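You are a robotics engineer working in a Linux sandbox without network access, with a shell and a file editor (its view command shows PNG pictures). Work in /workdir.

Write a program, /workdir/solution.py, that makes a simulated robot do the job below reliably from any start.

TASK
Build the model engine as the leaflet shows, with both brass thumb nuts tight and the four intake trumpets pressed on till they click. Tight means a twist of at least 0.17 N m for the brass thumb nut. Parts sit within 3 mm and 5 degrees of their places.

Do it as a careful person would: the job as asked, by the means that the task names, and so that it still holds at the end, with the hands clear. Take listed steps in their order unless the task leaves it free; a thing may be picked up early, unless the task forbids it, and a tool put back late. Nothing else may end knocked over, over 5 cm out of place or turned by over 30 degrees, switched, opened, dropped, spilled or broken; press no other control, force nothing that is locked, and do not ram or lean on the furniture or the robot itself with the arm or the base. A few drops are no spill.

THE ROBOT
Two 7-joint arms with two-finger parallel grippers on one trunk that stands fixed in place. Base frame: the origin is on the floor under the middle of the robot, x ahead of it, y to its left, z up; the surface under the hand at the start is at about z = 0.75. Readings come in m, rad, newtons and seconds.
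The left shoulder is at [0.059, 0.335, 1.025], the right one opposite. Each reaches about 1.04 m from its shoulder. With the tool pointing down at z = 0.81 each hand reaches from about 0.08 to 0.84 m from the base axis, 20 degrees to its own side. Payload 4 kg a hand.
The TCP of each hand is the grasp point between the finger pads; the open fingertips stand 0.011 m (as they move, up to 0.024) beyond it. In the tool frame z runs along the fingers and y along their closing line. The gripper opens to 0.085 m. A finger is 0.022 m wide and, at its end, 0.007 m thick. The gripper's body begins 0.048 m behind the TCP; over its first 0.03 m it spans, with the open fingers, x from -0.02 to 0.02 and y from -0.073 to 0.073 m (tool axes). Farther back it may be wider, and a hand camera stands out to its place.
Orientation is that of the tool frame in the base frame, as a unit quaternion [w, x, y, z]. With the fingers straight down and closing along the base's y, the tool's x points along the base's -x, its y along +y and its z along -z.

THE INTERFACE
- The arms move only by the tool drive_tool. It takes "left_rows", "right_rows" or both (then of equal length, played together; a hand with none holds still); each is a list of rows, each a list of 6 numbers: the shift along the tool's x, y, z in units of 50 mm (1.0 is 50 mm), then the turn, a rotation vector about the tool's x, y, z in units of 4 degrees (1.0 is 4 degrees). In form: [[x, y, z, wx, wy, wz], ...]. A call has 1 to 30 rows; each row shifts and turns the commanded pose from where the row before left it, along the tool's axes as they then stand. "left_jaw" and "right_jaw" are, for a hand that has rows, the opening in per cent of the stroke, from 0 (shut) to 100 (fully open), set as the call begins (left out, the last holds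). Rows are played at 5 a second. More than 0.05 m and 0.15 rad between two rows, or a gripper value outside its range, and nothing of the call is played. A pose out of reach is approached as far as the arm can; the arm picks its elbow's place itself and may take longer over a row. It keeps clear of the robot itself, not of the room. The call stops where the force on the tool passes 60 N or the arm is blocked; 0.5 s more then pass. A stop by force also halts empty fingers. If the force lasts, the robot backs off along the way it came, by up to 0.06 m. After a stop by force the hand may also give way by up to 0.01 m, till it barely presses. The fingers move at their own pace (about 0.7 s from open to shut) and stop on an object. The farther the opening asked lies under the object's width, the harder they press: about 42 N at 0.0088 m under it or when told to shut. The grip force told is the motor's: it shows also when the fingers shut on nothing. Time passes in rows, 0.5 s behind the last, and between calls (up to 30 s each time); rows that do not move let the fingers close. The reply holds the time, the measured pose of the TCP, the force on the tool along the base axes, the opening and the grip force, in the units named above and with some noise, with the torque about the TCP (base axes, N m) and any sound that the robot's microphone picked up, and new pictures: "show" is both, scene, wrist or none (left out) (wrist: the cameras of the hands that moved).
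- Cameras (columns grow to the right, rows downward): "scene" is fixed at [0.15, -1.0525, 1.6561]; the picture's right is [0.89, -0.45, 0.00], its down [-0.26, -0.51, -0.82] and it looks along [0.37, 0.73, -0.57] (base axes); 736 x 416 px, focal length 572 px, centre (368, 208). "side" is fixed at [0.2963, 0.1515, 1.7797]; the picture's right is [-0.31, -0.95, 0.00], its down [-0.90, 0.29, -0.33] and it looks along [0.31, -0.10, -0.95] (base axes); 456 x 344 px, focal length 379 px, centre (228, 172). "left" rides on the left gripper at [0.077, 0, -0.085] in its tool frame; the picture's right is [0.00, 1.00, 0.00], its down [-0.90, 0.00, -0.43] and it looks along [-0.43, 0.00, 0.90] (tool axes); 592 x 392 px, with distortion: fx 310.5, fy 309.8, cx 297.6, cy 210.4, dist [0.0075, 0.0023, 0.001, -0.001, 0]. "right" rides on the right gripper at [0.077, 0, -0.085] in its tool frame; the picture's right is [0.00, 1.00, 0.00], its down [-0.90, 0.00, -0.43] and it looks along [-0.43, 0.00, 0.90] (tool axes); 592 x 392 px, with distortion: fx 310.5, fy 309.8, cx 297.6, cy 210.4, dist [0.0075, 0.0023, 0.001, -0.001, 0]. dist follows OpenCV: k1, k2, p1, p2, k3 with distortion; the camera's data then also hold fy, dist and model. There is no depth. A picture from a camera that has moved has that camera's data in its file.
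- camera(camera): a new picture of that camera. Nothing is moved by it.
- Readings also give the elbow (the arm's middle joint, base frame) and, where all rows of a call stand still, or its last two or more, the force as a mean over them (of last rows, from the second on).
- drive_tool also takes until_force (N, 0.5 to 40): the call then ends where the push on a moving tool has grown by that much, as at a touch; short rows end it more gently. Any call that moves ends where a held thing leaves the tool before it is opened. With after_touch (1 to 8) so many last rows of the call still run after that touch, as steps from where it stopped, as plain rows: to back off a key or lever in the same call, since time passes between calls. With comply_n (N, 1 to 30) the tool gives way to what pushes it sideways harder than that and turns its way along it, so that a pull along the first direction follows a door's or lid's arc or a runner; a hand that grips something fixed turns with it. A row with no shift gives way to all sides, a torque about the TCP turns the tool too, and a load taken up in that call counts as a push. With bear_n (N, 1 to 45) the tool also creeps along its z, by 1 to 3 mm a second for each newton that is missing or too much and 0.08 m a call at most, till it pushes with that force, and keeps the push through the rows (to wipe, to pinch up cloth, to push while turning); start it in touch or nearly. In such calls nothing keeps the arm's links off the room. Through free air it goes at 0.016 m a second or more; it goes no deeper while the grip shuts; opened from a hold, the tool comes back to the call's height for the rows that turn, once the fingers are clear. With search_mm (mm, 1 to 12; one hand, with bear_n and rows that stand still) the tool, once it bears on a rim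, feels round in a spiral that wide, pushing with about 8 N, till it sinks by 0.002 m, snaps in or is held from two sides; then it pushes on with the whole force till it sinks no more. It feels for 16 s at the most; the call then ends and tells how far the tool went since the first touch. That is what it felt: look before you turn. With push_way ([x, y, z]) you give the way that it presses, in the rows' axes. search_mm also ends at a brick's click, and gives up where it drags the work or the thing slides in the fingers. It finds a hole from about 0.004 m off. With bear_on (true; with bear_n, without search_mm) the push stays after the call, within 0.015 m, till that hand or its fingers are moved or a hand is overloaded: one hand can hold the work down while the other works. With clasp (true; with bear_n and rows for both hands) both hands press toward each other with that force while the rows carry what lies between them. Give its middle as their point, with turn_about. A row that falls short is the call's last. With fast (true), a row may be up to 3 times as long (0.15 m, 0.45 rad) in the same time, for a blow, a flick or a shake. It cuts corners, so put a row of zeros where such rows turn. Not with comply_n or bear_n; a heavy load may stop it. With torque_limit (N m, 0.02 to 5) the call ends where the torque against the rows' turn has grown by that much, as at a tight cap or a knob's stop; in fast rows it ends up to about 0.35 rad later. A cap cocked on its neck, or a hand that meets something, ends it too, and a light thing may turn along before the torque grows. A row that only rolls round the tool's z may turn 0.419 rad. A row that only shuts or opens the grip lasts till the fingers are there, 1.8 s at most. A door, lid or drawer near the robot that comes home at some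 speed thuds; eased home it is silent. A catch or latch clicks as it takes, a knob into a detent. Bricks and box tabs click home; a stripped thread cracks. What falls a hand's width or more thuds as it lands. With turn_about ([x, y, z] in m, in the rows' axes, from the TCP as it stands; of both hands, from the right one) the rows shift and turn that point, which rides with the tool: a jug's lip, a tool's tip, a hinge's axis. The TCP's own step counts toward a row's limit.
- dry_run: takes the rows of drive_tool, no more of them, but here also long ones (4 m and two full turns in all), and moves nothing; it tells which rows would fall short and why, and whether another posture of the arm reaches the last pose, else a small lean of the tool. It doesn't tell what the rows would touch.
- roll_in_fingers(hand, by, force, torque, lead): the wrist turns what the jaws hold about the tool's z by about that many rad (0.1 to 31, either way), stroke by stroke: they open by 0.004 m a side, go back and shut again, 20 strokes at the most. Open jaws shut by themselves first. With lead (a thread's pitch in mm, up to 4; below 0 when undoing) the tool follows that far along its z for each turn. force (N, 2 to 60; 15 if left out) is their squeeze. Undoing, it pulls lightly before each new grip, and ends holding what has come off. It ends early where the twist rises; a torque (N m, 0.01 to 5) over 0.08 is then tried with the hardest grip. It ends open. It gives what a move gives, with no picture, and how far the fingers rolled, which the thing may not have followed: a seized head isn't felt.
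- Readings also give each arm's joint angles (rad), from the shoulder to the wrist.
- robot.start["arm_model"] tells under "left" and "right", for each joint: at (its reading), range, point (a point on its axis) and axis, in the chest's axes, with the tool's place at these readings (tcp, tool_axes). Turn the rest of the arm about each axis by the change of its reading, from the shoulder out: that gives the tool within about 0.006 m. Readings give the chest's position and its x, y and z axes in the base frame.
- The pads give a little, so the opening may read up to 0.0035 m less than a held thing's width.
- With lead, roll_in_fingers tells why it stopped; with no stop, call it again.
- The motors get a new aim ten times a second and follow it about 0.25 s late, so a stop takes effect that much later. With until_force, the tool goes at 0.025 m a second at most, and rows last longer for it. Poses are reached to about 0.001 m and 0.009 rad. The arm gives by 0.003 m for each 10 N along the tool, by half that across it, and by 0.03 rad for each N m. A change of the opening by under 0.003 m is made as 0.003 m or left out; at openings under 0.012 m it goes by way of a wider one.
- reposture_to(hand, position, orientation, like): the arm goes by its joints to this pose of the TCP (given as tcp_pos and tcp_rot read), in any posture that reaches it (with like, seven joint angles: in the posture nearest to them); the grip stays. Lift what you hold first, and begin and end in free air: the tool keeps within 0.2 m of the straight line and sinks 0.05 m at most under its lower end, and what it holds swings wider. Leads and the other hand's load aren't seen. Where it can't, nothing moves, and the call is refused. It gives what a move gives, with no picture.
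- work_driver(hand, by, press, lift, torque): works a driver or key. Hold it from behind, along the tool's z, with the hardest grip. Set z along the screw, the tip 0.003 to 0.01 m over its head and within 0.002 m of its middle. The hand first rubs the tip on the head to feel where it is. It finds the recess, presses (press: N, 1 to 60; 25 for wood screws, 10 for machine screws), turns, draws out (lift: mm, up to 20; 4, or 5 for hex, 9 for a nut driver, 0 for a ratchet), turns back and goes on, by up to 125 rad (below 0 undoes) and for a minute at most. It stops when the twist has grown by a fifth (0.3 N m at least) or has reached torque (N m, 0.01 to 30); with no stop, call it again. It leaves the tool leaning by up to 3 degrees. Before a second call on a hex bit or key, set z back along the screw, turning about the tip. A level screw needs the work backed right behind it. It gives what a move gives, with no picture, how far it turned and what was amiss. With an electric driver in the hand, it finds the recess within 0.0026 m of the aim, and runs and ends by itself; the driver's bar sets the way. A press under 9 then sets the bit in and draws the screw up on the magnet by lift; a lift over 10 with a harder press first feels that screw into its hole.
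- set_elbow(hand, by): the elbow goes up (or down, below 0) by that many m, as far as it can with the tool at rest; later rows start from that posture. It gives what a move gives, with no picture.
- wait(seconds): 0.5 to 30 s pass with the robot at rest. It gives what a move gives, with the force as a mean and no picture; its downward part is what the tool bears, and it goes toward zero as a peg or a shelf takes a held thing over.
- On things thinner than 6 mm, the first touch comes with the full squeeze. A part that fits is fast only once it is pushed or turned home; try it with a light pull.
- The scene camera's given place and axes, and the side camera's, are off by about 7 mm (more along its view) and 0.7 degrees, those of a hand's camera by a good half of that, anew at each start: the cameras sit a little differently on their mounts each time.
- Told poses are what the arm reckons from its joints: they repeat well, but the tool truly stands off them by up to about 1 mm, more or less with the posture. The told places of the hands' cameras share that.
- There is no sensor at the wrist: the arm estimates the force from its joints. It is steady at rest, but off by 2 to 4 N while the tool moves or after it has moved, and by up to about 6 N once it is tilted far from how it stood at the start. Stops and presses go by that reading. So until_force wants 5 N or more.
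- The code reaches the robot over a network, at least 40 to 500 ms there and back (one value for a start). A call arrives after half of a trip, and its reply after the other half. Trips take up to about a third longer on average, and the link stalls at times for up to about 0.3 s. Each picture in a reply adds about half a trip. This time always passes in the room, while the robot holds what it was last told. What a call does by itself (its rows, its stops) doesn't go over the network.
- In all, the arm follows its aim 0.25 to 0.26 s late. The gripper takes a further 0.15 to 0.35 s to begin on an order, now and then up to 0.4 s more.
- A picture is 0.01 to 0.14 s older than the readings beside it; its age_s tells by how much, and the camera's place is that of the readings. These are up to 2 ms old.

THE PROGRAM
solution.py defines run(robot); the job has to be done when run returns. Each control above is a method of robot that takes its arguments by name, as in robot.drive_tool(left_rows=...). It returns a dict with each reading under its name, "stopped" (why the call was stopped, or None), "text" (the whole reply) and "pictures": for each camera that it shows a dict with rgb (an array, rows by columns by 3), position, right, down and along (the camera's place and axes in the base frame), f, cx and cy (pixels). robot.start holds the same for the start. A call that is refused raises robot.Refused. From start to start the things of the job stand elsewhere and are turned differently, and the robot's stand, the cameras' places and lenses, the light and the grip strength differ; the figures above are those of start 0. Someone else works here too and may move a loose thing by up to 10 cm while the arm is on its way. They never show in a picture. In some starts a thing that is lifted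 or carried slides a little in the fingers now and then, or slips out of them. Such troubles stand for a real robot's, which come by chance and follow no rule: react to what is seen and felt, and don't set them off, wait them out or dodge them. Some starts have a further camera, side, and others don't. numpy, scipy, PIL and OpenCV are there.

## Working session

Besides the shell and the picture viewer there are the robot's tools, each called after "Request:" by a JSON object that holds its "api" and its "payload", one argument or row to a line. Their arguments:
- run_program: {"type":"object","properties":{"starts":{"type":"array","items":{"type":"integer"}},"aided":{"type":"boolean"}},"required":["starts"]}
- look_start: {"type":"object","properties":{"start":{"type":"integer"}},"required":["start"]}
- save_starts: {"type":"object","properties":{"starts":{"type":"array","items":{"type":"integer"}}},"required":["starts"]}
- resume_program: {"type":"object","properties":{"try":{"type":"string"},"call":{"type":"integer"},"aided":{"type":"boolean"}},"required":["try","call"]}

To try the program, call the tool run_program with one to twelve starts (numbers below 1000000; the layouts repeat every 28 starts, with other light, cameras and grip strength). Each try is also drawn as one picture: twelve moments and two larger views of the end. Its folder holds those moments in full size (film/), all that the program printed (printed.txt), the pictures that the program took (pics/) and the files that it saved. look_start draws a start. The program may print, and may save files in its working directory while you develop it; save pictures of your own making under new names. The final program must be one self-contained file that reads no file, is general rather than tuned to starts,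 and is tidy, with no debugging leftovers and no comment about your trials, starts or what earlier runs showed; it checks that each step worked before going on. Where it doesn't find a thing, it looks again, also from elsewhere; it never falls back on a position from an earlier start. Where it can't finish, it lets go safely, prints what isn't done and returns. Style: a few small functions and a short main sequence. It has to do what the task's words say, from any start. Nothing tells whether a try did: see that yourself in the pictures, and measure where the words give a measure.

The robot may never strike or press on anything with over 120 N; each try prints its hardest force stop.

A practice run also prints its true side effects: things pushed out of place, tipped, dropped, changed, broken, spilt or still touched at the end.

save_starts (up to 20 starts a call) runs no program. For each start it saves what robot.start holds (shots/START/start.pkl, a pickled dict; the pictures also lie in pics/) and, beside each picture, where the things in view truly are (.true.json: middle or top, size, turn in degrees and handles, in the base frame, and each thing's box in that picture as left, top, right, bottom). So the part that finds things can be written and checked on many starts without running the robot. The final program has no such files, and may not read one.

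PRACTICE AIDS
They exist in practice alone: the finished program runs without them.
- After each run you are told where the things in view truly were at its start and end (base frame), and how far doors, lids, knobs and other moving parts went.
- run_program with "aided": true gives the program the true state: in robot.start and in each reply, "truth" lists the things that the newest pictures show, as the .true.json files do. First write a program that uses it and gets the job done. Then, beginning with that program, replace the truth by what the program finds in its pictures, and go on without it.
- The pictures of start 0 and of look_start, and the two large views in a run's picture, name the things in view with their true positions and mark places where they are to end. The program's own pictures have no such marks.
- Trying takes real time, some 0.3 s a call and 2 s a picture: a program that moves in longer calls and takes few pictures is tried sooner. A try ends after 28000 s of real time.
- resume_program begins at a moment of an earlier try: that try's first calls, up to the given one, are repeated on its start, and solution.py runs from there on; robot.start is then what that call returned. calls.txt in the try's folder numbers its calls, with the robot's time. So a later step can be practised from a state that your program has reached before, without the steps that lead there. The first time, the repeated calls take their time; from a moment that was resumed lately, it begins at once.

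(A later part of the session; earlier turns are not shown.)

```bash
cd /workdir/dev; cat src/4_hands.py src/5_plan.py
```

```text
# ---------------------------------------------------------------- moving

CRUISE = TABLE + 230  # the TCP's height on the way, clear of the studs with any part in hand
LOW = 60              # how high a part is carried over the table and the things on it
UPPER_ARM, FOREARM, WRIST = 421, 314, 309  # the last from the wrist's middle to the TCP
ROLL = (-330, 3)      # how far the wrist's last joint can roll the tool
AT_EASE = [0, 0.3, -0.3, 1.6, 0.1, 1.3, 2]  # joint angles with neither shoulder nor wrist turned over


class Trouble(Exception):
    """A step did not go as it should."""


def upward(tool):
    """The way nearest to straight up in which the fingers slide off what they straddle."""
    way = Z - tool[:3, 1] * tool[2, 1]
    return way / norm(way)


def backed(tool, by):
    return shifted(tool, by * upward(tool))


class Hand:
    """One arm with its gripper and camera."""

    def __init__(self, robot, name):
        self.robot, self.name, self.side = robot, name, 1 if name == "right" else -1
        self.shoulder = np.array([59, -330 * self.side, 1025])
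        self.rest = frame(390, -530 * self.side, 1030, -90 * self.side) @ DOWN
        self.mount, self.wood = MOUNT, np.zeros(3)
        self.skew = np.eye(4)         # the camera's reckoning of the tool against the arm's
        self.part = self.grip = None  # what it holds, and how
        self.clicked = False
        self.note(robot.start)
        self.aim = self.pose

    def note(self, reply):
        """Takes in a reply's readings, and its picture if there is one."""
        read = {key[len(self.name) + 1:]: value for key, value in reply.items() if key.startswith(self.name)}
        told = rigid(Rotation.from_quat(np.roll(read["tcp_rot"], -1)), 1000 * np.array(read["tcp_pos"]))
        self.width, self.joints = 1000 * read["gripper_width"], list(read["joint angles"])
        picture = (reply.get("pictures") or {}).get(self.name)
        if picture:
            self.view = View(picture, self)
            self.skew = inv(told) @ self.view.tool
        self.pose, self.reply, self.push = told @ self.skew, reply, read["wrist_force"][2]
        self.clicked |= any(sound in reply["text"] for sound in ("snap", "click"))

    def bearing(self, poses):
        return heading(poses[..., :3, 3] - self.shoulder)

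    def roll_at(self, poses, near=np.mean(ROLL)):
        """The tool's roll at these poses, counted as the wrist's last joint does."""
        x, z = poses[..., :3, 0], poses[..., :3, 2]
        roll = self.side * (heading(-x - z * x[..., 2:] / (1.0001 - z[..., 2:])) - self.bearing(poses))
        return (roll - near + 180) % 360 + near - 180

    def strain(self, poses):
        """How hard these poses are for the arm: near 0 if easy, infinite if out of its range.
        The wrist has to stay bent downward, since it may turn over where it is straight."""
        z, roll = poses[..., :3, 2], self.roll_at(poses)
        out = poses[..., :3, 3] - WRIST * z - self.shoulder
        far, level = norm(out, axis=-1), norm(out[..., :2], axis=-1)
        fold = np.arccos(np.clip((FOREARM ** 2 + far ** 2 - UPPER_ARM ** 2) / (2 * FOREARM * far), -1, 1))
        slope, ahead = np.arctan2(out[..., 2], level) - fold, (z * out)[..., :2].sum(-1) / level
        bend = np.degrees(np.arcsin(np.clip(ahead * np.sin(slope) - z[..., 2] * np.cos(slope), -1, 1)))
        bend = np.where(ahead * np.cos(slope) + z[..., 2] * np.sin(slope) > 0, bend, 180 - bend)
        cramped = np.maximum(0, far - 670) + np.maximum(0, 250 - out[..., 0]) + 4 * np.maximum(0, abs(bend - 60) - 32)
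        cost = cramped / 15 + far / 600 + 6 * (1 + z[..., 2]) + abs(roll + 110) / 200
        in_range = (280 < far) & (far < 728) & (8 < bend) & (bend < 108) & (ROLL[0] < roll) & (roll < ROLL[1])
        return np.where(in_range & (z[..., 2] < -0.55), cost, np.inf)

    def route(self, *stops, pace=(48, 7.2)):
        """Poses at most a pace apart (mm, degrees) from the present aim through the stops."""
        def posture(pose, roll):
            lean = Rotation.align_vectors([pose[:3, 2]], [-Z])[0].as_rotvec(degrees=True)
            return np.r_[pose[:3, 3], lean[:2], self.bearing(pose) + self.side * roll]

        poses, a = [], posture(self.aim, self.roll_at(self.aim, np.degrees(self.joints[6]) - 160))
        for b in [posture(stop, self.roll_at(stop)) for stop in stops]:
            count = int(max(norm((b - a)[:3]) / pace[0], norm((b - a)[3:]) / pace[1])) + 1
            for x, y, z, *lean, yaw in np.linspace(a, b, count + 1)[1:]:
                poses.append(nudge([x, y, z, *lean, 0]) @ frame(yaw=yaw) @ DOWN)
            a = b
        return poses

    def line(self, by, pace=40):
        """Poses that shift the aim straight by so much."""
        count = int(norm(by) / pace) + 1
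        return [shifted(self.aim, np.multiply(by, (k + 1) / count)) for k in range(count)]

    def high(self, pose, height=CRUISE):
        """The pose lifted to this height at least, and drawn in as far as reach and leaflets ask."""
        pose = shifted(pose, (min(0, 730 - pose[0, 3]), 0, max(0, height - pose[2, 3])))
        out = moved(pose, -WRIST * Z) - self.shoulder
        spare = min(1, np.sqrt(max(710 ** 2 - out[2] ** 2, 0)) / norm(out[:2]))
        return shifted(pose, (spare - 1) * out * (1, 1, 0))

    def rows(self, poses):
        steps = [as_step(inv(a) @ b) for a, b in zip([self.aim, *poses], poses)]
        return {self.name + "_rows": (np.array(steps) / [50, 50, 50, 4, 4, 4]).tolist()}

    def can_follow(self, *stops):
        poses = self.route(*stops, pace=(500, 60))
        return len(poses) <= 30 and "fall short" not in self.robot.dry_run(**self.rows(poses))["text"]

    def order(self, poses, opening=None):
        """The arguments of a drive through the poses."""
        order, self.aim = self.rows(poses), poses[-1]
        if opening is not None:
            order[self.name + "_jaw"] = float(np.clip(opening / 0.853, 0, 100))
        return order

    def drive(self, poses, opening=None, look=False, **options):
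        """Plays the poses, with a picture at the end if asked; returns why that was stopped, if it was."""
        poses = poses + poses[-1:] * look
        for first in range(0, len(poses), 30):
            show = "wrist" if look and first + 30 >= len(poses) else "none"
            self.note(self.robot.drive_tool(**self.order(poses[first:first + 30], opening), show=show, **options))
            is_short = self.reply["stopped"] or "out of reach" in self.reply["text"]
            if is_short:
                self.aim = self.pose
            if self.part and self.width < self.grip.width - 5:
                name, self.part = self.part.kind.name, None
                raise Trouble(f"the {name} slipped out of the fingers")
            if is_short:
                return self.reply["stopped"]

    def go(self, *stops, **options):
        """Moves through free air."""
        if self.drive(self.route(*stops), **options) or norm(as_step(inv(stops[-1]) @ self.pose)) > 8:
            raise Trouble(f"the {self.name} hand did not get where it was sent")

    def travel(self, pose, **options):
        self.go(self.high(self.pose), self.high(pose), pose, **options)

    def carry(self, pose, engine, **options):
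        """Travels with a part, no higher than the engine and the wrist ask, so that it would not fall far."""
        load = np.r_[hand_shape(round(self.width)).skin, moved(self.grip.held, self.part.kind.shape.skin)]
        way, lifts = [self.aim, *self.route(self.high(self.aim, 0), self.high(pose, 0), pose, pace=(30, 7))], []
        for stop in way:
            points = moved(inv(engine) @ stop, load)
            floor = np.where((abs(points[:, :2]) < (120, 66)).all(1), OVER_STUDS + 6, LOW)
            ups = (floor - points[:, 2]).max(initial=0) + np.arange(0, 161, 20)
            lifts.append(ups[np.argmin(np.minimum(self.strain(np.array([shifted(stop, up * Z) for up in ups])), 50) + ups / 8)])
        self.go(*map(shifted, way, np.outer(maximum_filter1d(lifts, 3), Z)), pose, **options)

    def park(self):
        if apart(self.pose, self.rest) > 20:
            self.travel(self.rest)

    def withdraw(self):
        """Lifts the hand clear from wherever it is, and sets the arm right if a joint has turned over."""
        self.aim = self.pose
        if self.pose[2, 3] < CRUISE - 50:
            self.rise(CRUISE - 40 - self.pose[2, 3])
        self.drive(self.route(self.high(self.pose)))
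        if self.joints[1] < 0 or abs(self.joints[4]) > 2 or self.joints[5] < 0:
            turn = np.roll(Rotation.from_matrix(self.rest[:3, :3]).as_quat(), 1)
            self.note(self.robot.reposture_to(hand=self.name, position=list(self.rest[:3, 3] / 1000),
                                              orientation=list(turn), like=AT_EASE))
            self.aim = self.pose

    def settle(self, pose, within=0.5):
        """Corrects small misses, which the joints' friction leaves, until the tool is at the pose."""
        for _ in range(4):
            miss = as_step(inv(self.pose) @ pose)
            if norm(np.r_[pose[:3, :3] @ miss[:3] * (1, 1, 0.5), miss[3:] * 1.2]) < within:
                break
            count = int(max(norm(miss[:3]) / 40, norm(miss[3:]) / 7)) + 1
            self.drive([self.aim @ nudge(miss * (k + 1) / count) for k in range(count)])

    def lower(self, height, force=12, way=Z):
        """Goes down to this height of the TCP or till it meets that force; returns how far above it ends."""
        self.drive(self.line(way * (height - self.pose[2, 3]) / way[2], 8), until_force=force)
        return self.pose[2, 3] - height

    def rise(self, by, **options):
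        self.drive(self.line(by * upward(self.aim), 20), **options)

    def jaws(self, opening):
        self.drive([self.aim], opening)

    def ease(self):
        """Takes off the push with which the tool bears on something."""
        if self.pose[2, 3] > self.aim[2, 3] + 1.5:
            self.drive(self.line((self.pose[2, 3] - self.aim[2, 3]) * Z))


# ---------------------------------------------------------------- planning

REGRIP = 15  # the cost of putting a part down to take it anew


@dataclass(eq=False)
class Plan:
    """A way to take a part and bring it somewhere."""
    cost: float
    hand: Hand
    grip: Grip
    part: Part
    turn: np.ndarray  # from the part as it lies to the part as it is gripped
    goal: np.ndarray
    lie: Lie = None   # how it is put down, if the goal is not its seat

    @property
    def pick(self):
        return self.part.pose @ self.turn @ inv(self.grip.held)

    @property
    def place(self):
        return self.goal @ inv(self.grip.held)


def crowding(hand, tool, shape, cloud):
    """A cost for how near the hand comes to the cloud's points on its way down to this pose."""
    above, gap = backed(tool, 60), 99
    between = shifted(above, (hand.high(above) - above)[:3, 3] / 2)
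    for pose in (tool, backed(tool, 20), above, between):
        points = moved(inv(pose), cloud)
        gap = shape.gap(points[(abs(points - (20, 0, -100)) < (100, 95, 145)).all(1)]).min(initial=gap)
    return min(max(12 - gap, 0) ** 2 / 25, 20) + 20 * (gap < 1)


def effort(hand, tools, width, cloud, extra=0, tries=12):
    """The cost of coming down to the easiest of these poses, and which one that is."""
    shape, best = hand_shape(round(width)), (np.inf, 0)
    room = tools[:, 2, :3] @ shape.skin.T + tools[:, 2, 3:] - np.where(shape.skin[:, 2] > -40, 0.5, 10)
    costs = hand.strain(tools) + 0.3 * np.minimum(hand.strain(shifted(tools, 55 * Z)), 70) + extra
    costs[room.min(1) < TABLE] = np.inf
    for index in np.argsort(costs)[:tries]:
        if costs[index] < best[0] - 0.3:
            near = cloud[norm(cloud[:, :2] - tools[index, :2, 3], axis=1) < 240]
            best = min(best, (costs[index] + crowding(hand, tools[index], shape, near), index))
    return best


def short_of_seat(step, grip, seat):
    """How far above its seat a part is let go, so that the fingertips stay clear of the engine."""
    tips = moved(seat @ inv(grip.held), gripper_shape(round(grip.width)).skin)
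    return max(0, step.level + 1.2 - tips[:, 2].min())


def ways_to_take(hands, part, cloud):
    """(cost, hand, grip, turn) for each hand and grip in which the part can be taken."""
    kind = part.kind
    turns = np.array(kind.twins + [twin @ rock for twin in kind.twins for rock in kind.rocks])
    extra = 4 * (np.arange(len(turns)) >= len(kind.twins))
    for hand, grip in product(hands, kind.grips):
        cost, index = effort(hand, part.pose @ turns @ inv(grip.held), grip.opening, cloud, extra + grip.cost)
        if cost < np.inf:
            yield cost, hand, grip, turns[index]


def clear_places(kind, lie, cloud):
    """Free places, left, right and in the middle and at several yaws, to put a part down so."""
    tree, around = KDTree(cloud[:, :2]), np.array(list(product(range(-80, 81, 20), repeat=2)))
    for middle, yaw in product(((460, 0), (460, 200), (460, -200)), (0, 60, -60, 120, -120, 180)[:len(lie.yaws)]):
        pose = frame(*middle, TABLE, yaw) @ lie.pose
        room = tree.query(around[:, None] + moved(pose, kind.shape.skin[::5])[:, :2])[0].min(1)
        best = np.argmax(np.minimum(room, 75) - 0.1 * norm(around, axis=1))
        if room[best] > 15:
            yield shifted(pose, (*around[best], 0))


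@dataclass(eq=False)
class Target:
    """Where a part may be brought: the seat, or a place on the table from which to take it anew."""
    goals: np.ndarray  # the part's poses there
    put: callable      # for a hand and a grip, the cost from there on and the best of the goals
    lie: Lie = None


def transfers(takes, targets):
    """Plans that join each way of taking a part with each target, cheapest first."""
    plans = []
    for (cost, part, hand, grip, turn), target in product(takes, targets):
        more, index = target.put(hand, grip)
        if more < np.inf:
            plans.append(Plan(cost + more, hand, grip, part, turn, target.goals[index], target.lie))
    return sorted(plans, key=lambda plan: plan.cost)
```

```bash
cd /workdir/dev; cat src/6_shop.py
```

```text
# ---------------------------------------------------------------- the bench

SURVEY = ((430, 360, 0, 85), (430, 100, 0, 17), (560, 100, 0, 85),  # the left hand's x, y, tilt and opening
          (680, 100, 12, 47), (680, 360, 12, 85), (560, 360, 0, 17))
FOUND = 0.22  # the least match at which a part counts as seen


@dataclass
class Perch:
    """A part that is put on the engine but not yet known to be home. Poses are in the crankcase's frame."""
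    hand: Hand
    seat: np.ndarray
    tool: np.ndarray  # where the hand lets go of it
    is_fast: bool


class Bench:
    """The two hands, and what is known of the engine and of the parts on the table."""

    def __init__(self, robot):
        self.robot = robot
        self.hands = [Hand(robot, "left"), Hand(robot, "right")]
        self.todo = list(STEPS)
        self.built = Kind("engine", crankcase(), turned(frame(), 3))  # as far as it stands
        self.engine, self.loose, self.clutter = None, [], np.zeros((0, 3))
        self.is_known = False                # whether these still hold
        self.perch, self.botched = None, []  # the last are the tool's poses at picks that failed

    def sweep(self, offset=(0, 0), yaw=0):
        """Pictures of the whole bench, taken with both hands side by side."""
        views = []
        for x, y, tilt, opening in SURVEY:
            routes = [hand.route(frame(x + offset[0], y + offset[1] - 230 * (1 + hand.side), CRUISE - 5, pitch=-tilt)
                                 @ frame(yaw=-yaw * hand.side) @ DOWN) for hand in self.hands]
            count = max(map(len, routes)) + 1
            for first in range(0, count, 30):
                order = {"show": "wrist"} if first + 30 >= count else {}
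                for hand, route in zip(self.hands, routes):
                    poses = (route + route[-1:] * count)[first:min(count, first + 30)]
                    order |= hand.order(poses, None if hand.part else opening)
                reply = self.robot.drive_tool(**order)
                for hand in self.hands:
                    hand.note(reply)
            for hand in self.hands:
                hand.aim = hand.pose
                if hand.part:
                    hand.view.blockers.append((hand.part.kind.shape, hand.view.tool @ hand.grip.held))
                views.append(hand.view)
        return views

    def calibrate(self, views):
        own = [[view for view in views if view.hand is hand] for hand in self.hands]
        for hand, its in zip(self.hands, own):
            hand.wood = np.median([view.hue[::4, ::4] for view in its], axis=(0, 1, 2))
            find_mount(hand, its)
        case = candidates({self.built: 1}, PlanView(views, BENCH))[0][1]
        for some in (*own, views):
            pose = fit(self.built.shape, case.pose, some)
            calibrate(some, self.built.shape, frame(*pose[:2, 3], TABLE, heading(pose[:3, 0])))

    def locate(self, views):
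        """Finds the engine and the loose parts in the views, the large ones first."""
        wanted = Counter([self.built, REST] + [step.kind for step in self.todo])
        wanted -= Counter(hand.part.kind for hand in self.hands if hand.part)
        found, shapes = [], []
        for kinds in ((self.built, BLOCK, COVER), (HEAD,), (CRANKSHAFT,), (REST,), (CAMSHAFT, TRUMPET, LINER, NUT)):
            plan = PlanView(views, BENCH, list(shapes))
            for score, part in candidates({kind: wanted[kind] for kind in kinds if wanted[kind]}, plan):
                if wanted[part.kind] and score > FOUND and part.is_plausible(found):
                    found.append(part)
                    shapes.append((part.kind.shape, part.pose))
                    wanted[part.kind] -= 1
        self.is_known = not wanted[self.built]
        self.engine = next((part for part in found if part.kind is self.built), self.engine)
        self.loose = [part for part in found if part.kind is not self.built]
        self.clutter = PlanView(views, BENCH, shapes).clutter()

    def survey(self, sweeps=1):
        """Looks over the bench so many times, and more often while the next step lacks something."""
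        views = []
        for count, (offset, yaw) in enumerate((((0, 0), 0), ((-70, 110), 30), ((-70, -110), 30)), 1):
            for hand in self.hands:
                hand.withdraw()
            views += self.sweep(offset, yaw)
            if self.hands[0].mount is MOUNT:
                self.calibrate(views)
            if count >= sweeps:
                self.locate(views)
                if self.is_known and (self.perch or self.parts(self.todo[0].kind)):
                    return
        raise Trouble(f"the {(self.todo[0].kind if self.is_known else self.built).name} is nowhere in sight")

    def parts(self, kind):
        """The part in hand, or else the loose ones of this kind."""
        return [hand.part for hand in self.hands if hand.part] or [part for part in self.loose if part.kind is kind]

    def has_all(self, kind):
        return len(self.parts(kind)) >= sum(step.kind is kind for step in self.todo)

    def things(self, but=()):
        return [(part.kind.shape, part.pose) for part in [self.engine, *self.loose] if part not in but]

    def cloud(self, but=()):
        return np.vstack([self.clutter] + [moved(pose, shape.skin) for shape, pose in self.things(but)])

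    def takes(self, parts):
        """(cost, part, hand, grip, turn) for the ways to have one of these parts in hand."""
        ways = [(0, hand.part, hand, hand.grip, None) for hand in self.hands if hand.part in parts]
        for part in [] if ways else parts:
            for cost, hand, grip, turn in ways_to_take(self.hands, part, self.cloud([part])):
                pick = part.pose @ turn @ inv(grip.held)
                cost += sum(max(0, 12 - norm(as_step(inv(botched) @ pick)) / 2) for botched in self.botched)
                ways.append((cost, part, hand, grip, turn))
        return ways

    def snag(self, part):
        """The shafts' rest, if the part is a crankshaft that lies askew with a post of it between its webs."""
        for rest in self.loose:
            if rest.kind is REST and part.kind is CRANKSHAFT:
                off = moved(inv(part.pose) @ rest.pose, REST.shape.skin)
                if ((abs(off[:, 0]) < 53) & (norm(off[:, 1:], axis=1) < 13)).any():
                    return rest

    def seating(self, step):
        """The step's seat as a target."""
        seats, cloud = frame(*step.seat) @ step.kind.twins, self.cloud(self.parts(step.kind))

        @lru_cache(None)
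        def put(hand, grip):
            tools = self.engine.pose @ shifted(seats, short_of_seat(step, grip, seats[0]) * Z) @ inv(grip.held)
            return effort(hand, tools, grip.width + 6, cloud) if grip.final else (np.inf, 0)

        return Target(self.engine.pose @ seats, put)

    def stagings(self, kind, lie, onward):
        """The best few targets at which to put a part down so, for its way to one of the onward targets."""
        cloud, rated = self.cloud(), []
        for part in (Part(kind, lie, place) for place in clear_places(kind, lie, cloud)):
            if kind is self.todo[0].kind or not self.hemmed_in(part):
                rated += transfers(self.takes([part]), onward)[:1]

        def target(plan):
            goals = plan.part.pose @ kind.twins
            return Target(goals, lru_cache(None)(lambda hand, grip: effort(
                hand, goals @ inv(grip.held), grip.opening, cloud, plan.cost + REGRIP)), lie)

        return [target(plan) for plan in sorted(rated, key=lambda plan: plan.cost)[:8]]

    def hemmed_in(self, part):
        """Whether the engine, as it grows, will stand in the way of the hand that takes this part."""
        if part.kind is REST or apart(part.pose, self.engine.pose) > 170:
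            return False
        grown, cloud, then = self.built.shape, self.cloud([part]), part
        for step in takewhile(lambda step: step.kind is not part.kind, self.todo):
            grown = grown.joined(step.kind.shape, step.seat)
        if part.kind is CAMSHAFT and part.pose[2, 3] < TABLE + 17:  # off its rest, it may yet roll nearer
            x, y = part.pose[:2, 3] + (self.engine.pose - part.pose)[:2, 3] * 20 / apart(part.pose, self.engine.pose)
            then = replace(part, pose=frame(x, y, TABLE, heading(part.pose[:3, 0])) @ part.kind.lies[0].pose)
        now, later = (min((way[0] for way in ways_to_take(self.hands, *case)), default=99)
                      for case in ((part, cloud), (then, np.r_[cloud, moved(self.engine.pose, grown.skin)])))
        return later > now + 8

    def plans(self, parts):
        """Plans, cheapest first, that bring one of these parts of a kind nearer to its seat."""
        step = next(step for step in self.todo if step.kind is parts[0].kind)
        takes, targets, is_due = self.takes(parts), [self.seating(step)], step is self.todo[0]
        for count, lie in enumerate(step.kind.lies[:2 if step.kind is TRUMPET else 1]):
            if not is_due or all(plan.cost > (REGRIP + 6) * count + 18 for plan in transfers(takes, targets)):
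                targets += self.stagings(step.kind, lie, targets)
        return transfers(takes, targets if is_due else targets[1:])

    def other(self, hand):
        return self.hands[hand is self.hands[0]]

    def choose(self, step):
        """The cheapest plan that the arm can follow; the other hand is parked for it.
        Parts that the engine would hem in are moved away before it grows."""
        groups = [self.parts(step.kind)]
        if step.kind is BLOCK and not any(hand.part for hand in self.hands):
            groups[:0] = [[part] for part in self.loose if self.hemmed_in(part)]
        for plan in (plan for parts in groups if parts for plan in self.plans(parts)[:20]):
            hand = plan.hand
            self.other(hand).park()
            fetch = [] if hand.part else [hand.high(plan.pick), backed(plan.pick, 55), plan.pick, hand.high(plan.pick)]
            if hand.can_follow(hand.high(hand.pose), *fetch, hand.high(plan.place), plan.place):
                return plan
        raise Trouble(f"the {step.kind.name} is out of reach")

    def spot(self, part, view):
        """Finds a part on the table anew in a close view, and returns how much that changed its pose."""
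        shape, before, others = part.kind.shape, part.pose, self.things([part])
        (x, y), reach = before[:2, 3], 25 + abs(shape.skin).max()
        plan = PlanView([view], (x - reach, x + reach, y - reach, y + reach), others)
        as_before = shifted(before, (-x, -y, -TABLE)), range(-12, 13, 2) if len(part.lie.yaws) > 1 else [0]
        guesses = [(0.1, part.lie, pose) for pose in [before] + plan.search(shape, *as_before, 3)]
        guesses += [(0, lie, pose) for lie in part.kind.lies for pose in plan.search(shape, lie.pose, lie.yaws, 2)]
        found = []
        for lead, lie, guess in guesses:
            pose = fit(shape, guess, [view], ON_TABLE, others, np.eye(4), (5, 3, 2, 2))
            score = max(match(shape, pose, [view], others), likeness(shape, pose, [view], others) - 0.2)
            found += [(score + lead, lie, pose)] * bool(score > FOUND + shape.bonus / 2)
        if not found:
            raise Trouble(f"the {part.kind.name} is not where it was")
        _, part.lie, part.pose = max(found, key=lambda entry: entry[0])
        return norm(as_step(inv(before) @ part.pose))

    def tool_at(self, hand, seat, height):
        """The tool's pose with the part in hand over its seat, at this height."""
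        return self.engine.pose @ shifted(seat, (height - seat[2, 3]) * Z) @ inv(hand.grip.held)

    def check_held(self, view):
        """Refits the part in hand, which may have slid or swung in the fingers."""
        hand, shape = view.hand, view.hand.part.kind.shape
        slides = [frame(z=z) for z in (0, 5, 10, -5)]
        slides += [slide for by in both(1) for slide in (frame(6 * by), frame(pitch=8 * by), frame(roll=10 * by))]
        guesses = [view.tool @ slide @ hand.grip.held for slide in slides]
        score, pose = best_fit(shape, guesses, [view], (0.7, 0.5, 2, 1, 2, 0.5), axes=view.tool)
        if score > 0.22:
            hand.grip = replace(hand.grip, held=inv(view.tool) @ pose)
        view.blockers.append((shape, view.tool @ hand.grip.held))

    def check_engine(self, views, others=()):
        pose = fit(self.built.shape, self.engine.pose, views, (5, 5, 0.7, 0.1, 0.1, 2), others)
        if likeness(self.built.shape, pose, views, others) < 0.15:
            raise Trouble("the engine is not where it was")
        self.engine.pose = pose

    def check(self, views):
        self.check_held(views[-1])
        self.check_engine(views)

    def misfit(self, step):
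        """How far off its seat the perched part shows, in tolerances: infinite if it does not show there."""
        shape, seat, views = step.kind.shape, self.perch.seat, [self.perch.hand.view]
        self.check_engine(views, [(shape, self.engine.pose @ seat)])
        guesses = [self.engine.pose @ shifted(seat, up * Z) for up in (0, 5, 10)]
        others = [(self.built.shape, shifted(self.engine.pose, -2 * Z))]
        score, pose = best_fit(shape, guesses, views, (1, 1, 6, 1, 2, 1), others, self.engine.pose)
        off = abs(as_step(inv(self.engine.pose @ seat) @ pose)) / (3, 3, 3.5, 9, 5, 5)
        return off.max() if score > 0.33 - 0.35 * shape.bonus else np.inf

    def count_done(self, step):
        self.built.shape = self.built.shape.joined(step.kind.shape, step.seat)
        self.todo.remove(step)
        self.perch = None
```

```bash
cd /workdir/dev; cat src/7_work.py; cat stub.py; cat ../solution.py
```

```text
# ---------------------------------------------------------------- the work

PROUD = {NUT: 6.4, TRUMPET: 2}  # how far above its seat a part rests before it is turned or pressed home
TIGHT, TIGHT_ENOUGH = 0.27, 0.19  # N m: the twist asked for, and the least at which the fingers may slip


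def rock_free(bench, hand, rest):
    """Levels the crankshaft in hand and rocks it as it rises, to shed its rest. Puts both back if they stick."""
    shaft = hand.aim @ hand.grip.held
    yaw, _, roll = Rotation.from_matrix(shaft[:3, :3]).as_euler("ZYX", degrees=True)
    for height in (14, 14, 14, 14, 30, 30, 30, 30):
        swings = [frame(*shaft[:3, 3] + height * Z, yaw, 0, roll + by) for by in (0, 14, -14, 14, -14, 0)]
        hand.go(*swings @ inv(hand.grip.held))
    hand.rise(25, look=True)
    bench.check_held(hand.view)
    hung = hand.view.tool @ hand.grip.held @ ROLLS @ inv(shaft) @ rest.pose
    standing, hanging = (best_fit(REST.shape, poses, [hand.view], (3,) * 6)[0] for poses in ([rest.pose], hung))
    if hanging > standing + 0.15:
        set_down(bench, hand, hand.part.pose, hand.part.lie)
        raise Trouble("the crankshaft is jammed on its rest")


def come_down(hand, tool, kind):
    """Lowers the open fingers round a part. For the thin camshaft they feel for the table, and
    close in a little if one of them lands on the plate of the shafts' rest."""
    deeper = 5 * (kind is CAMSHAFT)
    tool = backed(tool, -deeper)
    hand.settle(backed(tool, 35), 1.5)
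    left = hand.lower(tool[2, 3], way=upward(tool))
    if deeper and left > deeper + 1:
        hand.jaws(hand.width - 6)
        left = hand.lower(tool[2, 3], way=upward(tool))
    if left > deeper + 4:
        raise Trouble(f"the hand met something on its way to the {kind.name}")
    hand.ease()
    hand.settle(backed(tool, left * (left > 1.5)), 0.8)


def take(bench, plan):
    """Picks the plan's part up; returns False if it turned out to need another plan."""
    hand, part, width = plan.hand, plan.part, plan.grip.width
    hand.travel(backed(plan.pick, 55), opening=plan.grip.opening, look=True)
    if bench.spot(part, hand.view) > 8:
        return False
    bench.botched.append(plan.pick)
    come_down(hand, plan.pick, part.kind)
    held = inv(hand.pose) @ plan.pick @ plan.grip.held
    held[1, 3] = plan.grip.held[1, 3]
    hand.jaws(width - 12)
    if abs(hand.width - width) > 4:
        hand.jaws(max(hand.width, width) + plan.grip.spare)
        raise Trouble(f"the fingers did not find the {part.kind.name}")
    hand.part, hand.grip = part, replace(plan.grip, held=held)
    bench.loose.remove(part)
    if bench.snag(part):
        rock_free(bench, hand, bench.snag(part))
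    hand.rise(55)
    bench.botched.pop()
    return True


def let_go(hand, spare=None):
    """Opens the fingers, lifts the hand off and takes a picture of what it leaves."""
    hand.ease()
    hand.part = None
    hand.jaws(hand.grip.width + (spare or hand.grip.spare))
    hand.rise(60, look=True)


def set_down(bench, hand, goal, lie):
    """Puts the part in hand down on the table, by feel."""
    part = hand.part
    hand.carry(shifted(goal, 35 * Z) @ inv(hand.grip.held), bench.engine.pose, look=True)
    bench.check_held(hand.view)
    tool = goal @ inv(hand.grip.held)
    hand.settle(shifted(tool, 25 * Z), 1.5)
    if hand.lower(tool[2, 3] - 2, 6) > 10:
        raise Trouble(f"the {part.kind.name} met something as it was put down")
    part.lie, part.pose = lie, goal
    bench.loose.append(part)
    let_go(hand)


def line_up(bench, hand, step, seat):
    """Brings the part in hand just over its seat, looking at it and at the engine on the way."""
    clear = OVER_STUDS + 6 - step.kind.shape.skin[:, 2].min()
    hover = bench.tool_at(hand, seat, clear)
    hand.carry(min((hover @ frame(y=y) for y in both(step.aside)), key=hand.strain), bench.engine.pose, look=True)
    views = [hand.view]
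    bench.check(views)
    hand.settle(bench.tool_at(hand, seat, clear), 1)
    if hand.lower(bench.tool_at(hand, seat, step.entry)[2, 3]) > 2.5:
        set_down(bench, hand, hand.part.pose, hand.part.lie)
        raise Trouble(f"the {step.kind.name} met something on its way down")
    return views


def sink(hand, height, force):
    """Lowers the part in hand for as long as it yields; returns how far above the TCP's height it ends."""
    left = np.inf
    for _ in range(4):
        before, left = left, hand.lower(height, force)
        hand.ease()
        if left < 5 or left > before - 1:
            break
    return left


def feed(bench, hand, step, seat, views):
    """Lowers the part into its seat, or as near to it as the fingers can go."""
    drop = short_of_seat(step, hand.grip, seat)
    goal, beyond = seat[2, 3] + drop + PROUD.get(step.kind, 0), 0 if drop else 3
    for offset in ((0, 0), *step.nudges):
        hand.drive([hand.aim], look=True)
        bench.check(views + [hand.view])
        hand.settle(bench.tool_at(hand, shifted(seat, (*offset, 0)), step.entry))
        left = sink(hand, bench.tool_at(hand, seat, goal - beyond)[2, 3], step.force) - beyond
        if left < 3:
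            return
        hand.drive(hand.line((step.entry - goal - left) * Z, 8), until_force=12)
    hand.grip = replace(hand.grip, final=False)
    raise Trouble(f"the {step.kind.name} does not go into its seat")


def press(bench, perch):
    """Bears down on the perched part with the fingertips, till it clicks or the push is firm."""
    hand, tool = perch.hand, bench.engine.pose @ perch.tool
    hand.go(backed(tool, 45), opening=hand.grip.width - 10)
    hand.settle(backed(tool, 45), 0.8)
    hand.clicked = False
    hand.lower(tool[2, 3], 8, upward(tool))
    for _ in range(10):
        if hand.clicked or hand.push > 36 or hand.pose[2, 3] < tool[2, 3] - 3:
            break
        hand.drive(hand.line(-3.5 * Z, 2))
    perch.is_fast |= hand.clicked or hand.push > 36
    hand.ease()
    hand.rise(30)
    hand.go(backed(tool, 60), opening=hand.grip.opening, look=True)


def tighten(bench, perch):
    """Runs the perched nut down its thread and tightens it."""
    hand, axis = perch.hand, frame(*(bench.engine.pose @ perch.tool)[:3, 3])
    tool = axis @ frame(yaw=hand.bearing(axis) + hand.side * np.mean(ROLL)) @ DOWN
    hand.go(backed(tool, 45), opening=hand.grip.opening)
    come_down(hand, tool, NUT)
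    for _ in range(4):
        hand.note(bench.robot.roll_in_fingers(hand=hand.name, by=20, lead=1.0, torque=TIGHT))
        hand.aim = hand.pose
        if hand.reply["stopped"]:
            break
    why = hand.reply["stopped"] or ""
    twists = [float(twist) for twist in re.findall(r"about ([\d.]+) N m", why)]
    perch.is_fast = "rose to the torque" in why or max(twists, default=0) >= TIGHT_ENOUGH
    let_go(hand)


def look_over(bench, turn):
    """Takes a picture of the perched part, with the hand turned so."""
    hand, tool = bench.perch.hand, bench.engine.pose @ bench.perch.tool
    bench.other(hand).park()
    hand.travel(backed(tool, 60) @ frame(yaw=turn), opening=hand.grip.opening, look=True)


def secure(bench, step):
    """Drives the perched part home. The step is done once it is fast and a picture shows it in its seat."""
    perch = bench.perch
    for turn in (0, 15, -15):
        if turn:
            look_over(bench, turn)
        misfit = bench.misfit(step)
        if misfit == np.inf and bench.has_all(step.kind):
            bench.perch = None
            return
        if misfit > 1 or not perch.is_fast:
            (tighten if step.kind is NUT else press)(bench, perch)
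            misfit = bench.misfit(step)
        if misfit <= 1 and perch.is_fast:
            return bench.count_done(step)
    raise Trouble(f"the {step.kind.name} is not home in its seat")


def advance(bench, step):
    """Brings a part one move nearer to its seat."""
    plan = bench.choose(step)
    hand, seat = plan.hand, inv(bench.engine.pose) @ plan.goal
    if not hand.part and not take(bench, plan):
        return
    if plan.lie:
        return set_down(bench, hand, plan.goal, plan.lie)
    up = short_of_seat(step, plan.grip, seat) + PROUD.get(step.kind, 0)
    bench.perch = Perch(hand, seat, shifted(seat, up * Z) @ inv(plan.grip.held), step.kind not in PROUD)
    hand.clicked = False
    feed(bench, hand, step, seat, line_up(bench, hand, step, seat))
    bench.perch.is_fast |= step.kind is TRUMPET and hand.clicked
    let_go(hand, 7)


def complete(bench, step):
    """Works at a step till it is done, with a fresh look after each trouble; returns whether it is."""
    troubles = 0
    for _ in range(30):
        try:
            if not bench.is_known or not (bench.perch or bench.parts(step.kind)):
                bench.survey(min(1 + troubles // 2, 3))
                if bench.perch:
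                    look_over(bench, 0)
            (secure if bench.perch else advance)(bench, step)
        except (Trouble, bench.robot.Refused) as trouble:
            print(f"Trouble: {trouble}")
            bench.is_known, troubles = False, troubles + 1
            if bench.perch and bench.perch.hand.part:
                bench.perch = None
        if step not in bench.todo or troubles > 5:
            break
    return step not in bench.todo


def clear_away(bench):
    """Puts back what a hand still holds, and takes both hands off the work."""
    for hand in sorted(bench.hands, key=lambda hand: hand.part is not None):
        with suppress(Trouble, bench.robot.Refused):
            hand.withdraw()
            if hand.part:
                set_down(bench, hand, hand.part.pose, hand.part.lie)
            hand.park()


def run(robot):
    bench = Bench(robot)
    for step in STEPS:
        if not complete(bench, step):
            break
    clear_away(bench)
    print("Not done: " + ", ".join(step.kind.name for step in bench.todo) if bench.todo else "The engine is built.")
import sys; sys.path.insert(0,'/workdir/dev')
from log import *
def run(robot):
    E=load(); G=watch(E,robot); E.run(G.R)
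import sys; sys.path.insert(0,'/workdir/dev')
from log import *
from numpy.linalg import inv,norm
def run(robot):
    E=load(); G=watch(E,robot); b=E.Bench(G.R); b.survey(); rng=np.random.default_rng(int(abs(b.engine.pose[1,3])*10))
    todo=b.parts(E.LINER)+b.parts(E.NUT)[:1]+b.parts(E.TRUMPET)[:2]+b.parts(E.CAMSHAFT)+b.parts(E.COVER)+b.parts(E.BLOCK)
    for i,part in enumerate(todo):
        try:
            for t in range(3):
                cost,part,hand,grip,turn=min(b.takes([part]),key=lambda w:w[0]); b.other(hand).park()
                if E.take(b,E.Plan(cost,hand,grip,part,turn,None)): break
            places=list(E.clear_places(part.kind,part.kind.lies[0],b.cloud()))
            place=min(places,key=lambda p:abs(E.apart(p,part.pose)-150))
            way=(place-part.pose)[:3,3]*(1,1,0); u=way/norm(way); tool=E.shifted(hand.aim,way+5*E.Z)
            hand.carry(E.shifted(tool,-50*u),b.engine.pose)
            hand.part=None
            hand.drive(hand.line(80*u+(0,0,0),28),grip.width+5); hand.rise(30,look=True)
            G.say('DROPPED',part.kind.name,place[:2,3].round(),hand.reply['text'].count('thud'))
            part.pose=place; b.loose.append(part)
        except (E.Trouble,ValueError) as e: G.say('TROUBLE',e); hand.part=None; hand.withdraw()
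    b.survey()
```

```bash
cd /workdir/dev; cat log.py rec.py ov.py
```

```text
"""dev logging around the program's functions; use: E=load(); watch(E); E.run(robot)"""
import sys,time,pickle,types,numpy as np,shutil
from rec import *
np.set_printoptions(precision=1,suppress=True,linewidth=220,floatmode='fixed')
def load(f='/workdir/dev/engine.py'):
    E=types.ModuleType('engine'); sys.modules['engine']=E; s=open(f).read(); open('engine_used.py','w').write(s); exec(compile(s,'engine_used.py','exec'),vars(E)); return E
def A(v): return '['+' '.join('%.1f'%x for x in np.ravel(v))+']'
def watch(E,robot,n=0):
    R=Rec(robot,n); G=types.SimpleNamespace(b=None,lik=[],mat=[],R=R)
    LOG=open('log.txt','w')
    def say(*a): print('%4d %4.0f'%(R.n,R.last['t']),*a,flush=True,file=LOG)
    E.print=lambda *a:say('PRINT',*a)
    def hook(k,kw,r):
        t=r['text']
        if k=='dry_run':
            if 'fall short' in t: say('   dry:',t[t.index('fall short')+11:][:110])
            return
        extra=[l for l in t.split('\n') if not l.startswith(('t:','left_','right_','chest','left joints','right joints','stopped in row','picture'))and l.strip()]
        if extra or (r['stopped'] and 'as much as was asked' not in r['stopped']): say('   TEXT:',str(r['stopped'])[:120],'|',' / '.join(extra)[:260])
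    R.hook=hook
    def wrap(o,name,before=None,after=None):
        f=getattr(o,name)
        def g(*a,**k):
            t=time.process_time(); G.lik.clear(); s=before(*a,**k) if before else None
            try: r=f(*a,**k)
            except E.Trouble as e:
                say('   !!',name,e,A(100*np.array(G.lik[-4:])),A(100*np.array(G.mat[-1:]))); raise
            if after: after(s,r,time.process_time()-t,*a,**k)
            return r
        setattr(o,name,g)
    for nm,L in (('likeness',G.lik),('match',G.mat)):
        def mk(f,L):
            def g(*a,**k): r=f(*a,**k); L.append(r); del L[:-8]; return r
            return g
        setattr(E,nm,mk(getattr(E,nm),L))
    def cp(b,name=''):
        pickle.dump(state(b,E),open('state_%d.pkl'%R.n,'wb'))
    G.cp=cp; G.say=say
    inv,st=np.linalg.inv,E.as_step
    pc=lambda L:'/'.join('%d'%(100*x) for x in L)
    wrap(E.Bench,'locate',after=lambda s,r,t,b,v:(say('LOCATE %.0fs'%t,'engine',b.engine and A(np.r_[b.engine.pose[:2,3],E.heading(b.engine.pose[:3,0])]),dict(E.Counter(p.kind.name[-5:] for p in b.loose))),cp(b)))
    def ch(s,p,t,b,step):
        tilt=lambda T:np.degrees(np.arccos(min(1,-T[2,2])))
        say('PLAN',p.part.kind.name,p.hand.name[0],'cost %.0f'%p.cost,'held' if p.hand.part else 'from %s tilt %.0f'%(A(p.part.pose[:3,3]-(0,0,750)),tilt(p.pick)),'-> '+('stage%d %s'%(p.part.kind.lies.index(p.lie),A(p.goal[:2,3])) if p.lie else 'seat'),'tilt %.0f'%tilt(p.place),'%.1fs'%t,'J56',A(np.degrees(p.hand.joints[4:6])))
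    wrap(E.Bench,'choose',before=lambda b,step:cp(b),after=ch)
    wrap(E.Bench,'spot',before=lambda b,p,v:p.pose,after=lambda s,r,t,b,p,v:say('  spot',pc(G.lik),'m',pc(G.mat[-1:]),A(st(inv(s)@p.pose))))
    wrap(E,'take',after=lambda s,r,t,b,p:r and say('  took w %.1f'%p.hand.width))
    wrap(E.Bench,'check_held',before=lambda b,v:v.hand.grip.held,after=lambda s,r,t,b,v:say('  held',pc(G.lik),A(np.r_[(v.hand.grip.held-s)[:3,3],st(v.hand.grip.held@inv(s))[3:]]),'w %.1f'%v.hand.width))
    wrap(E.Bench,'check_engine',before=lambda b,*a:b.engine.pose,after=lambda s,r,t,b,*a:say('  eng',pc(G.lik),A(st(inv(s)@b.engine.pose)[[0,1,2,5]])))
    def low(s,r,t,h,*a,**k):
        b=G.b; w=A((inv(b.engine.pose)@h.pose@h.grip.held)[:3,3]) if h.part and b.engine else ''
        if h.part or r>1.5: say('  lower left %.1f'%r,w,'F',A(h.reply[h.name+'_wrist_force']),'STOP' if h.reply['stopped'] else '')
    wrap(E.Hand,'lower',after=low)
    bf=E.best_fit
    def bf2(*a,**k): G.bf=bf(*a,**k); return G.bf
    E.best_fit=bf2
    wrap(E.Bench,'misfit',after=lambda s,r,t,b,step:say('  SEATED' if r<=1 else '  NOT SEATED','%.1f'%r,step.kind.name,pc(G.lik[-3:]),A(st(inv(b.engine.pose@b.perch.seat)@G.bf[1]))))
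    wrap(E,'press',after=lambda s,r,t,b,p:say('  pressed',p.is_fast))
    wrap(E,'tighten',after=lambda s,r,t,b,p:say('  tightened',p.is_fast))
    wrap(E,'secure',before=lambda b,*a:cp(b))
    wrap(E,'feed',before=lambda b,*a:cp(b))
    init=E.Bench.__init__
    def ini(b,robot): init(b,robot); G.b=b
    E.Bench.__init__=ini
    return G
def resumed(E,robot,run,n):
    G=watch(E,robot,n); b=E.Bench(G.R); restore(b,pickle.load(open('/workdir/runs/%s/state_%d.pkl'%(run,n),'rb')),E); return G,b
"""dev recorder: wraps the robot, keeps every call and reply (pictures as png)"""
import pickle,cv2,numpy as np,time
def pack(r):
    r=dict(r); r['pictures']={k:{**p,'rgb':cv2.imencode('.png',p['rgb'],[cv2.IMWRITE_PNG_COMPRESSION,1])[1].tobytes()} for k,p in (r.get('pictures') or {}).items() if k in('left','right')}; return r
def unpack(r):
    r=dict(r); r['pictures']={k:{**p,'rgb':cv2.imdecode(np.frombuffer(p['rgb'],np.uint8),1)} for k,p in r['pictures'].items()}; return r
class Rec:
    def __init__(s,robot,n=0):
        s.r=robot; s.start=robot.start; s.Refused=robot.Refused; s.n=n; s.f=open('calls.pkl','wb'); pickle.dump((n,'start',{},pack(robot.start)),s.f); s.last=robot.start; s.truth={}; s.hook=None
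    def __getattr__(s,k):
        def call(**kw):
            r=getattr(s.r,k)(**kw); s.n+=1; pickle.dump((s.n,k,kw,pack(r)),s.f); s.f.flush()
            if k!='dry_run': s.last=r
            if r.get('truth'): s.truth=r['truth']
            if s.hook: s.hook(k,kw,r)
            return r
        return call
def read(d):
    out=[]
    with open(d+'/calls.pkl','rb') as f:
        while True:
            try: out.append(pickle.load(f))
            except (EOFError,pickle.UnpicklingError): return out
def state(b,E):
    P=lambda p:p and (p.kind.name,p.pose,p.kind.lies.index(p.lie))
    return dict(v=2,perch=b.perch and (b.hands.index(b.perch.hand),b.perch.seat,b.perch.tool,b.perch.is_fast),todo=[E.STEPS.index(s) for s in b.todo],engine=P(b.engine),loose=[P(p) for p in b.loose],clutter=b.clutter.astype(np.float32),
      hands=[dict(mount=h.mount,wood=h.wood,skew=h.skew,aim=h.aim,grip=h.grip and (h.grip.held,h.grip.width,h.grip.final,h.grip.cost,h.grip.spare),part=P(h.part)) for h in b.hands])
def restore(b,S,E):
    K={s.kind.name:s.kind for s in E.STEPS}; K['crankcase']=K['engine']=b.built; K[E.REST.name]=E.REST
    def P(p):
        if not p: return None
        k=K[p[0]]; return E.Part(k,k.lies[p[2]] if 'v' in S else k.lies[int(p[0]=='intake trumpet' and p[1][2,2]<.5)],p[1])
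    b.todo=[E.STEPS[i] for i in S.get('todo',range(9,15))]; b.built.shape=E.crankcase()
    for s in E.STEPS:
        if s not in b.todo: b.built.shape=b.built.shape.joined(s.kind.shape,s.seat)
    b.engine=P(S['engine']); b.loose=[P(p) for p in S['loose']]; b.clutter=S['clutter']; b.is_known=True
    b.perch=S.get('perch') and E.Perch(b.hands[S['perch'][0]],*S['perch'][1:])
    for h,d in zip(b.hands,S['hands']):
        vars(h).update(d); h.part=P(d['part']); h.grip=d.get('grip') and E.Grip(*d['grip']); h.note({**b.robot.start,'pictures':{}})
"""offline: bench and view at a recorded call"""
from tv import *
from rec import *
class FR:
    def __init__(s,start): s.start=start
_C={}
def calls(run):
    d=glob.glob('/workdir/runs/%s*'%run)[0]
    if d not in _C: _C.clear(); _C[d]={c[0]:c for c in read(d)}
    return d,_C[d]
def bench_at(run,n,state=None):
    d,C=calls(run); ns=sorted(int(f.split('_')[-1][:-4]) for f in glob.glob(d+'/state_*.pkl'))
    k=state or max([m for m in ns if m<=n] or ns[:1]); r=unpack(C[n][3]); b=Bench(FR(r)); restore(b,pickle.load(open(d+'/state_%d.pkl'%k,'rb')),E)
    for h in b.hands: h.view=None; h.note(r)
    return b,([h.view for h in b.hands if h.view]+[None])[0]
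def truth(run,n,name): return [t for t in calls(run)[1][n][3].get('truth',[]) if name in t['name']]
def sweep_at(run,n):
    """bench (state at LOCATE call n) and the views of the sweep that ended there"""
    d,C=calls(run); b,_=bench_at(run,n,n); V=[]
    for k in [k for k in sorted(C) if 0<k<=n and len(C[k][3].get('pictures',{}))==2][-6:]:
        r=unpack(C[k][3])
        for h in b.hands: h.note(r); V.append(h.view)
    T={}
    for k in sorted(C):
        if k<=n:
            for t in C[k][3].get('truth',[]) if k>n-12 else []: T[t['name'],tuple(np.round(t['centre'],2))]=t
    return b,V,list(T.values())
```

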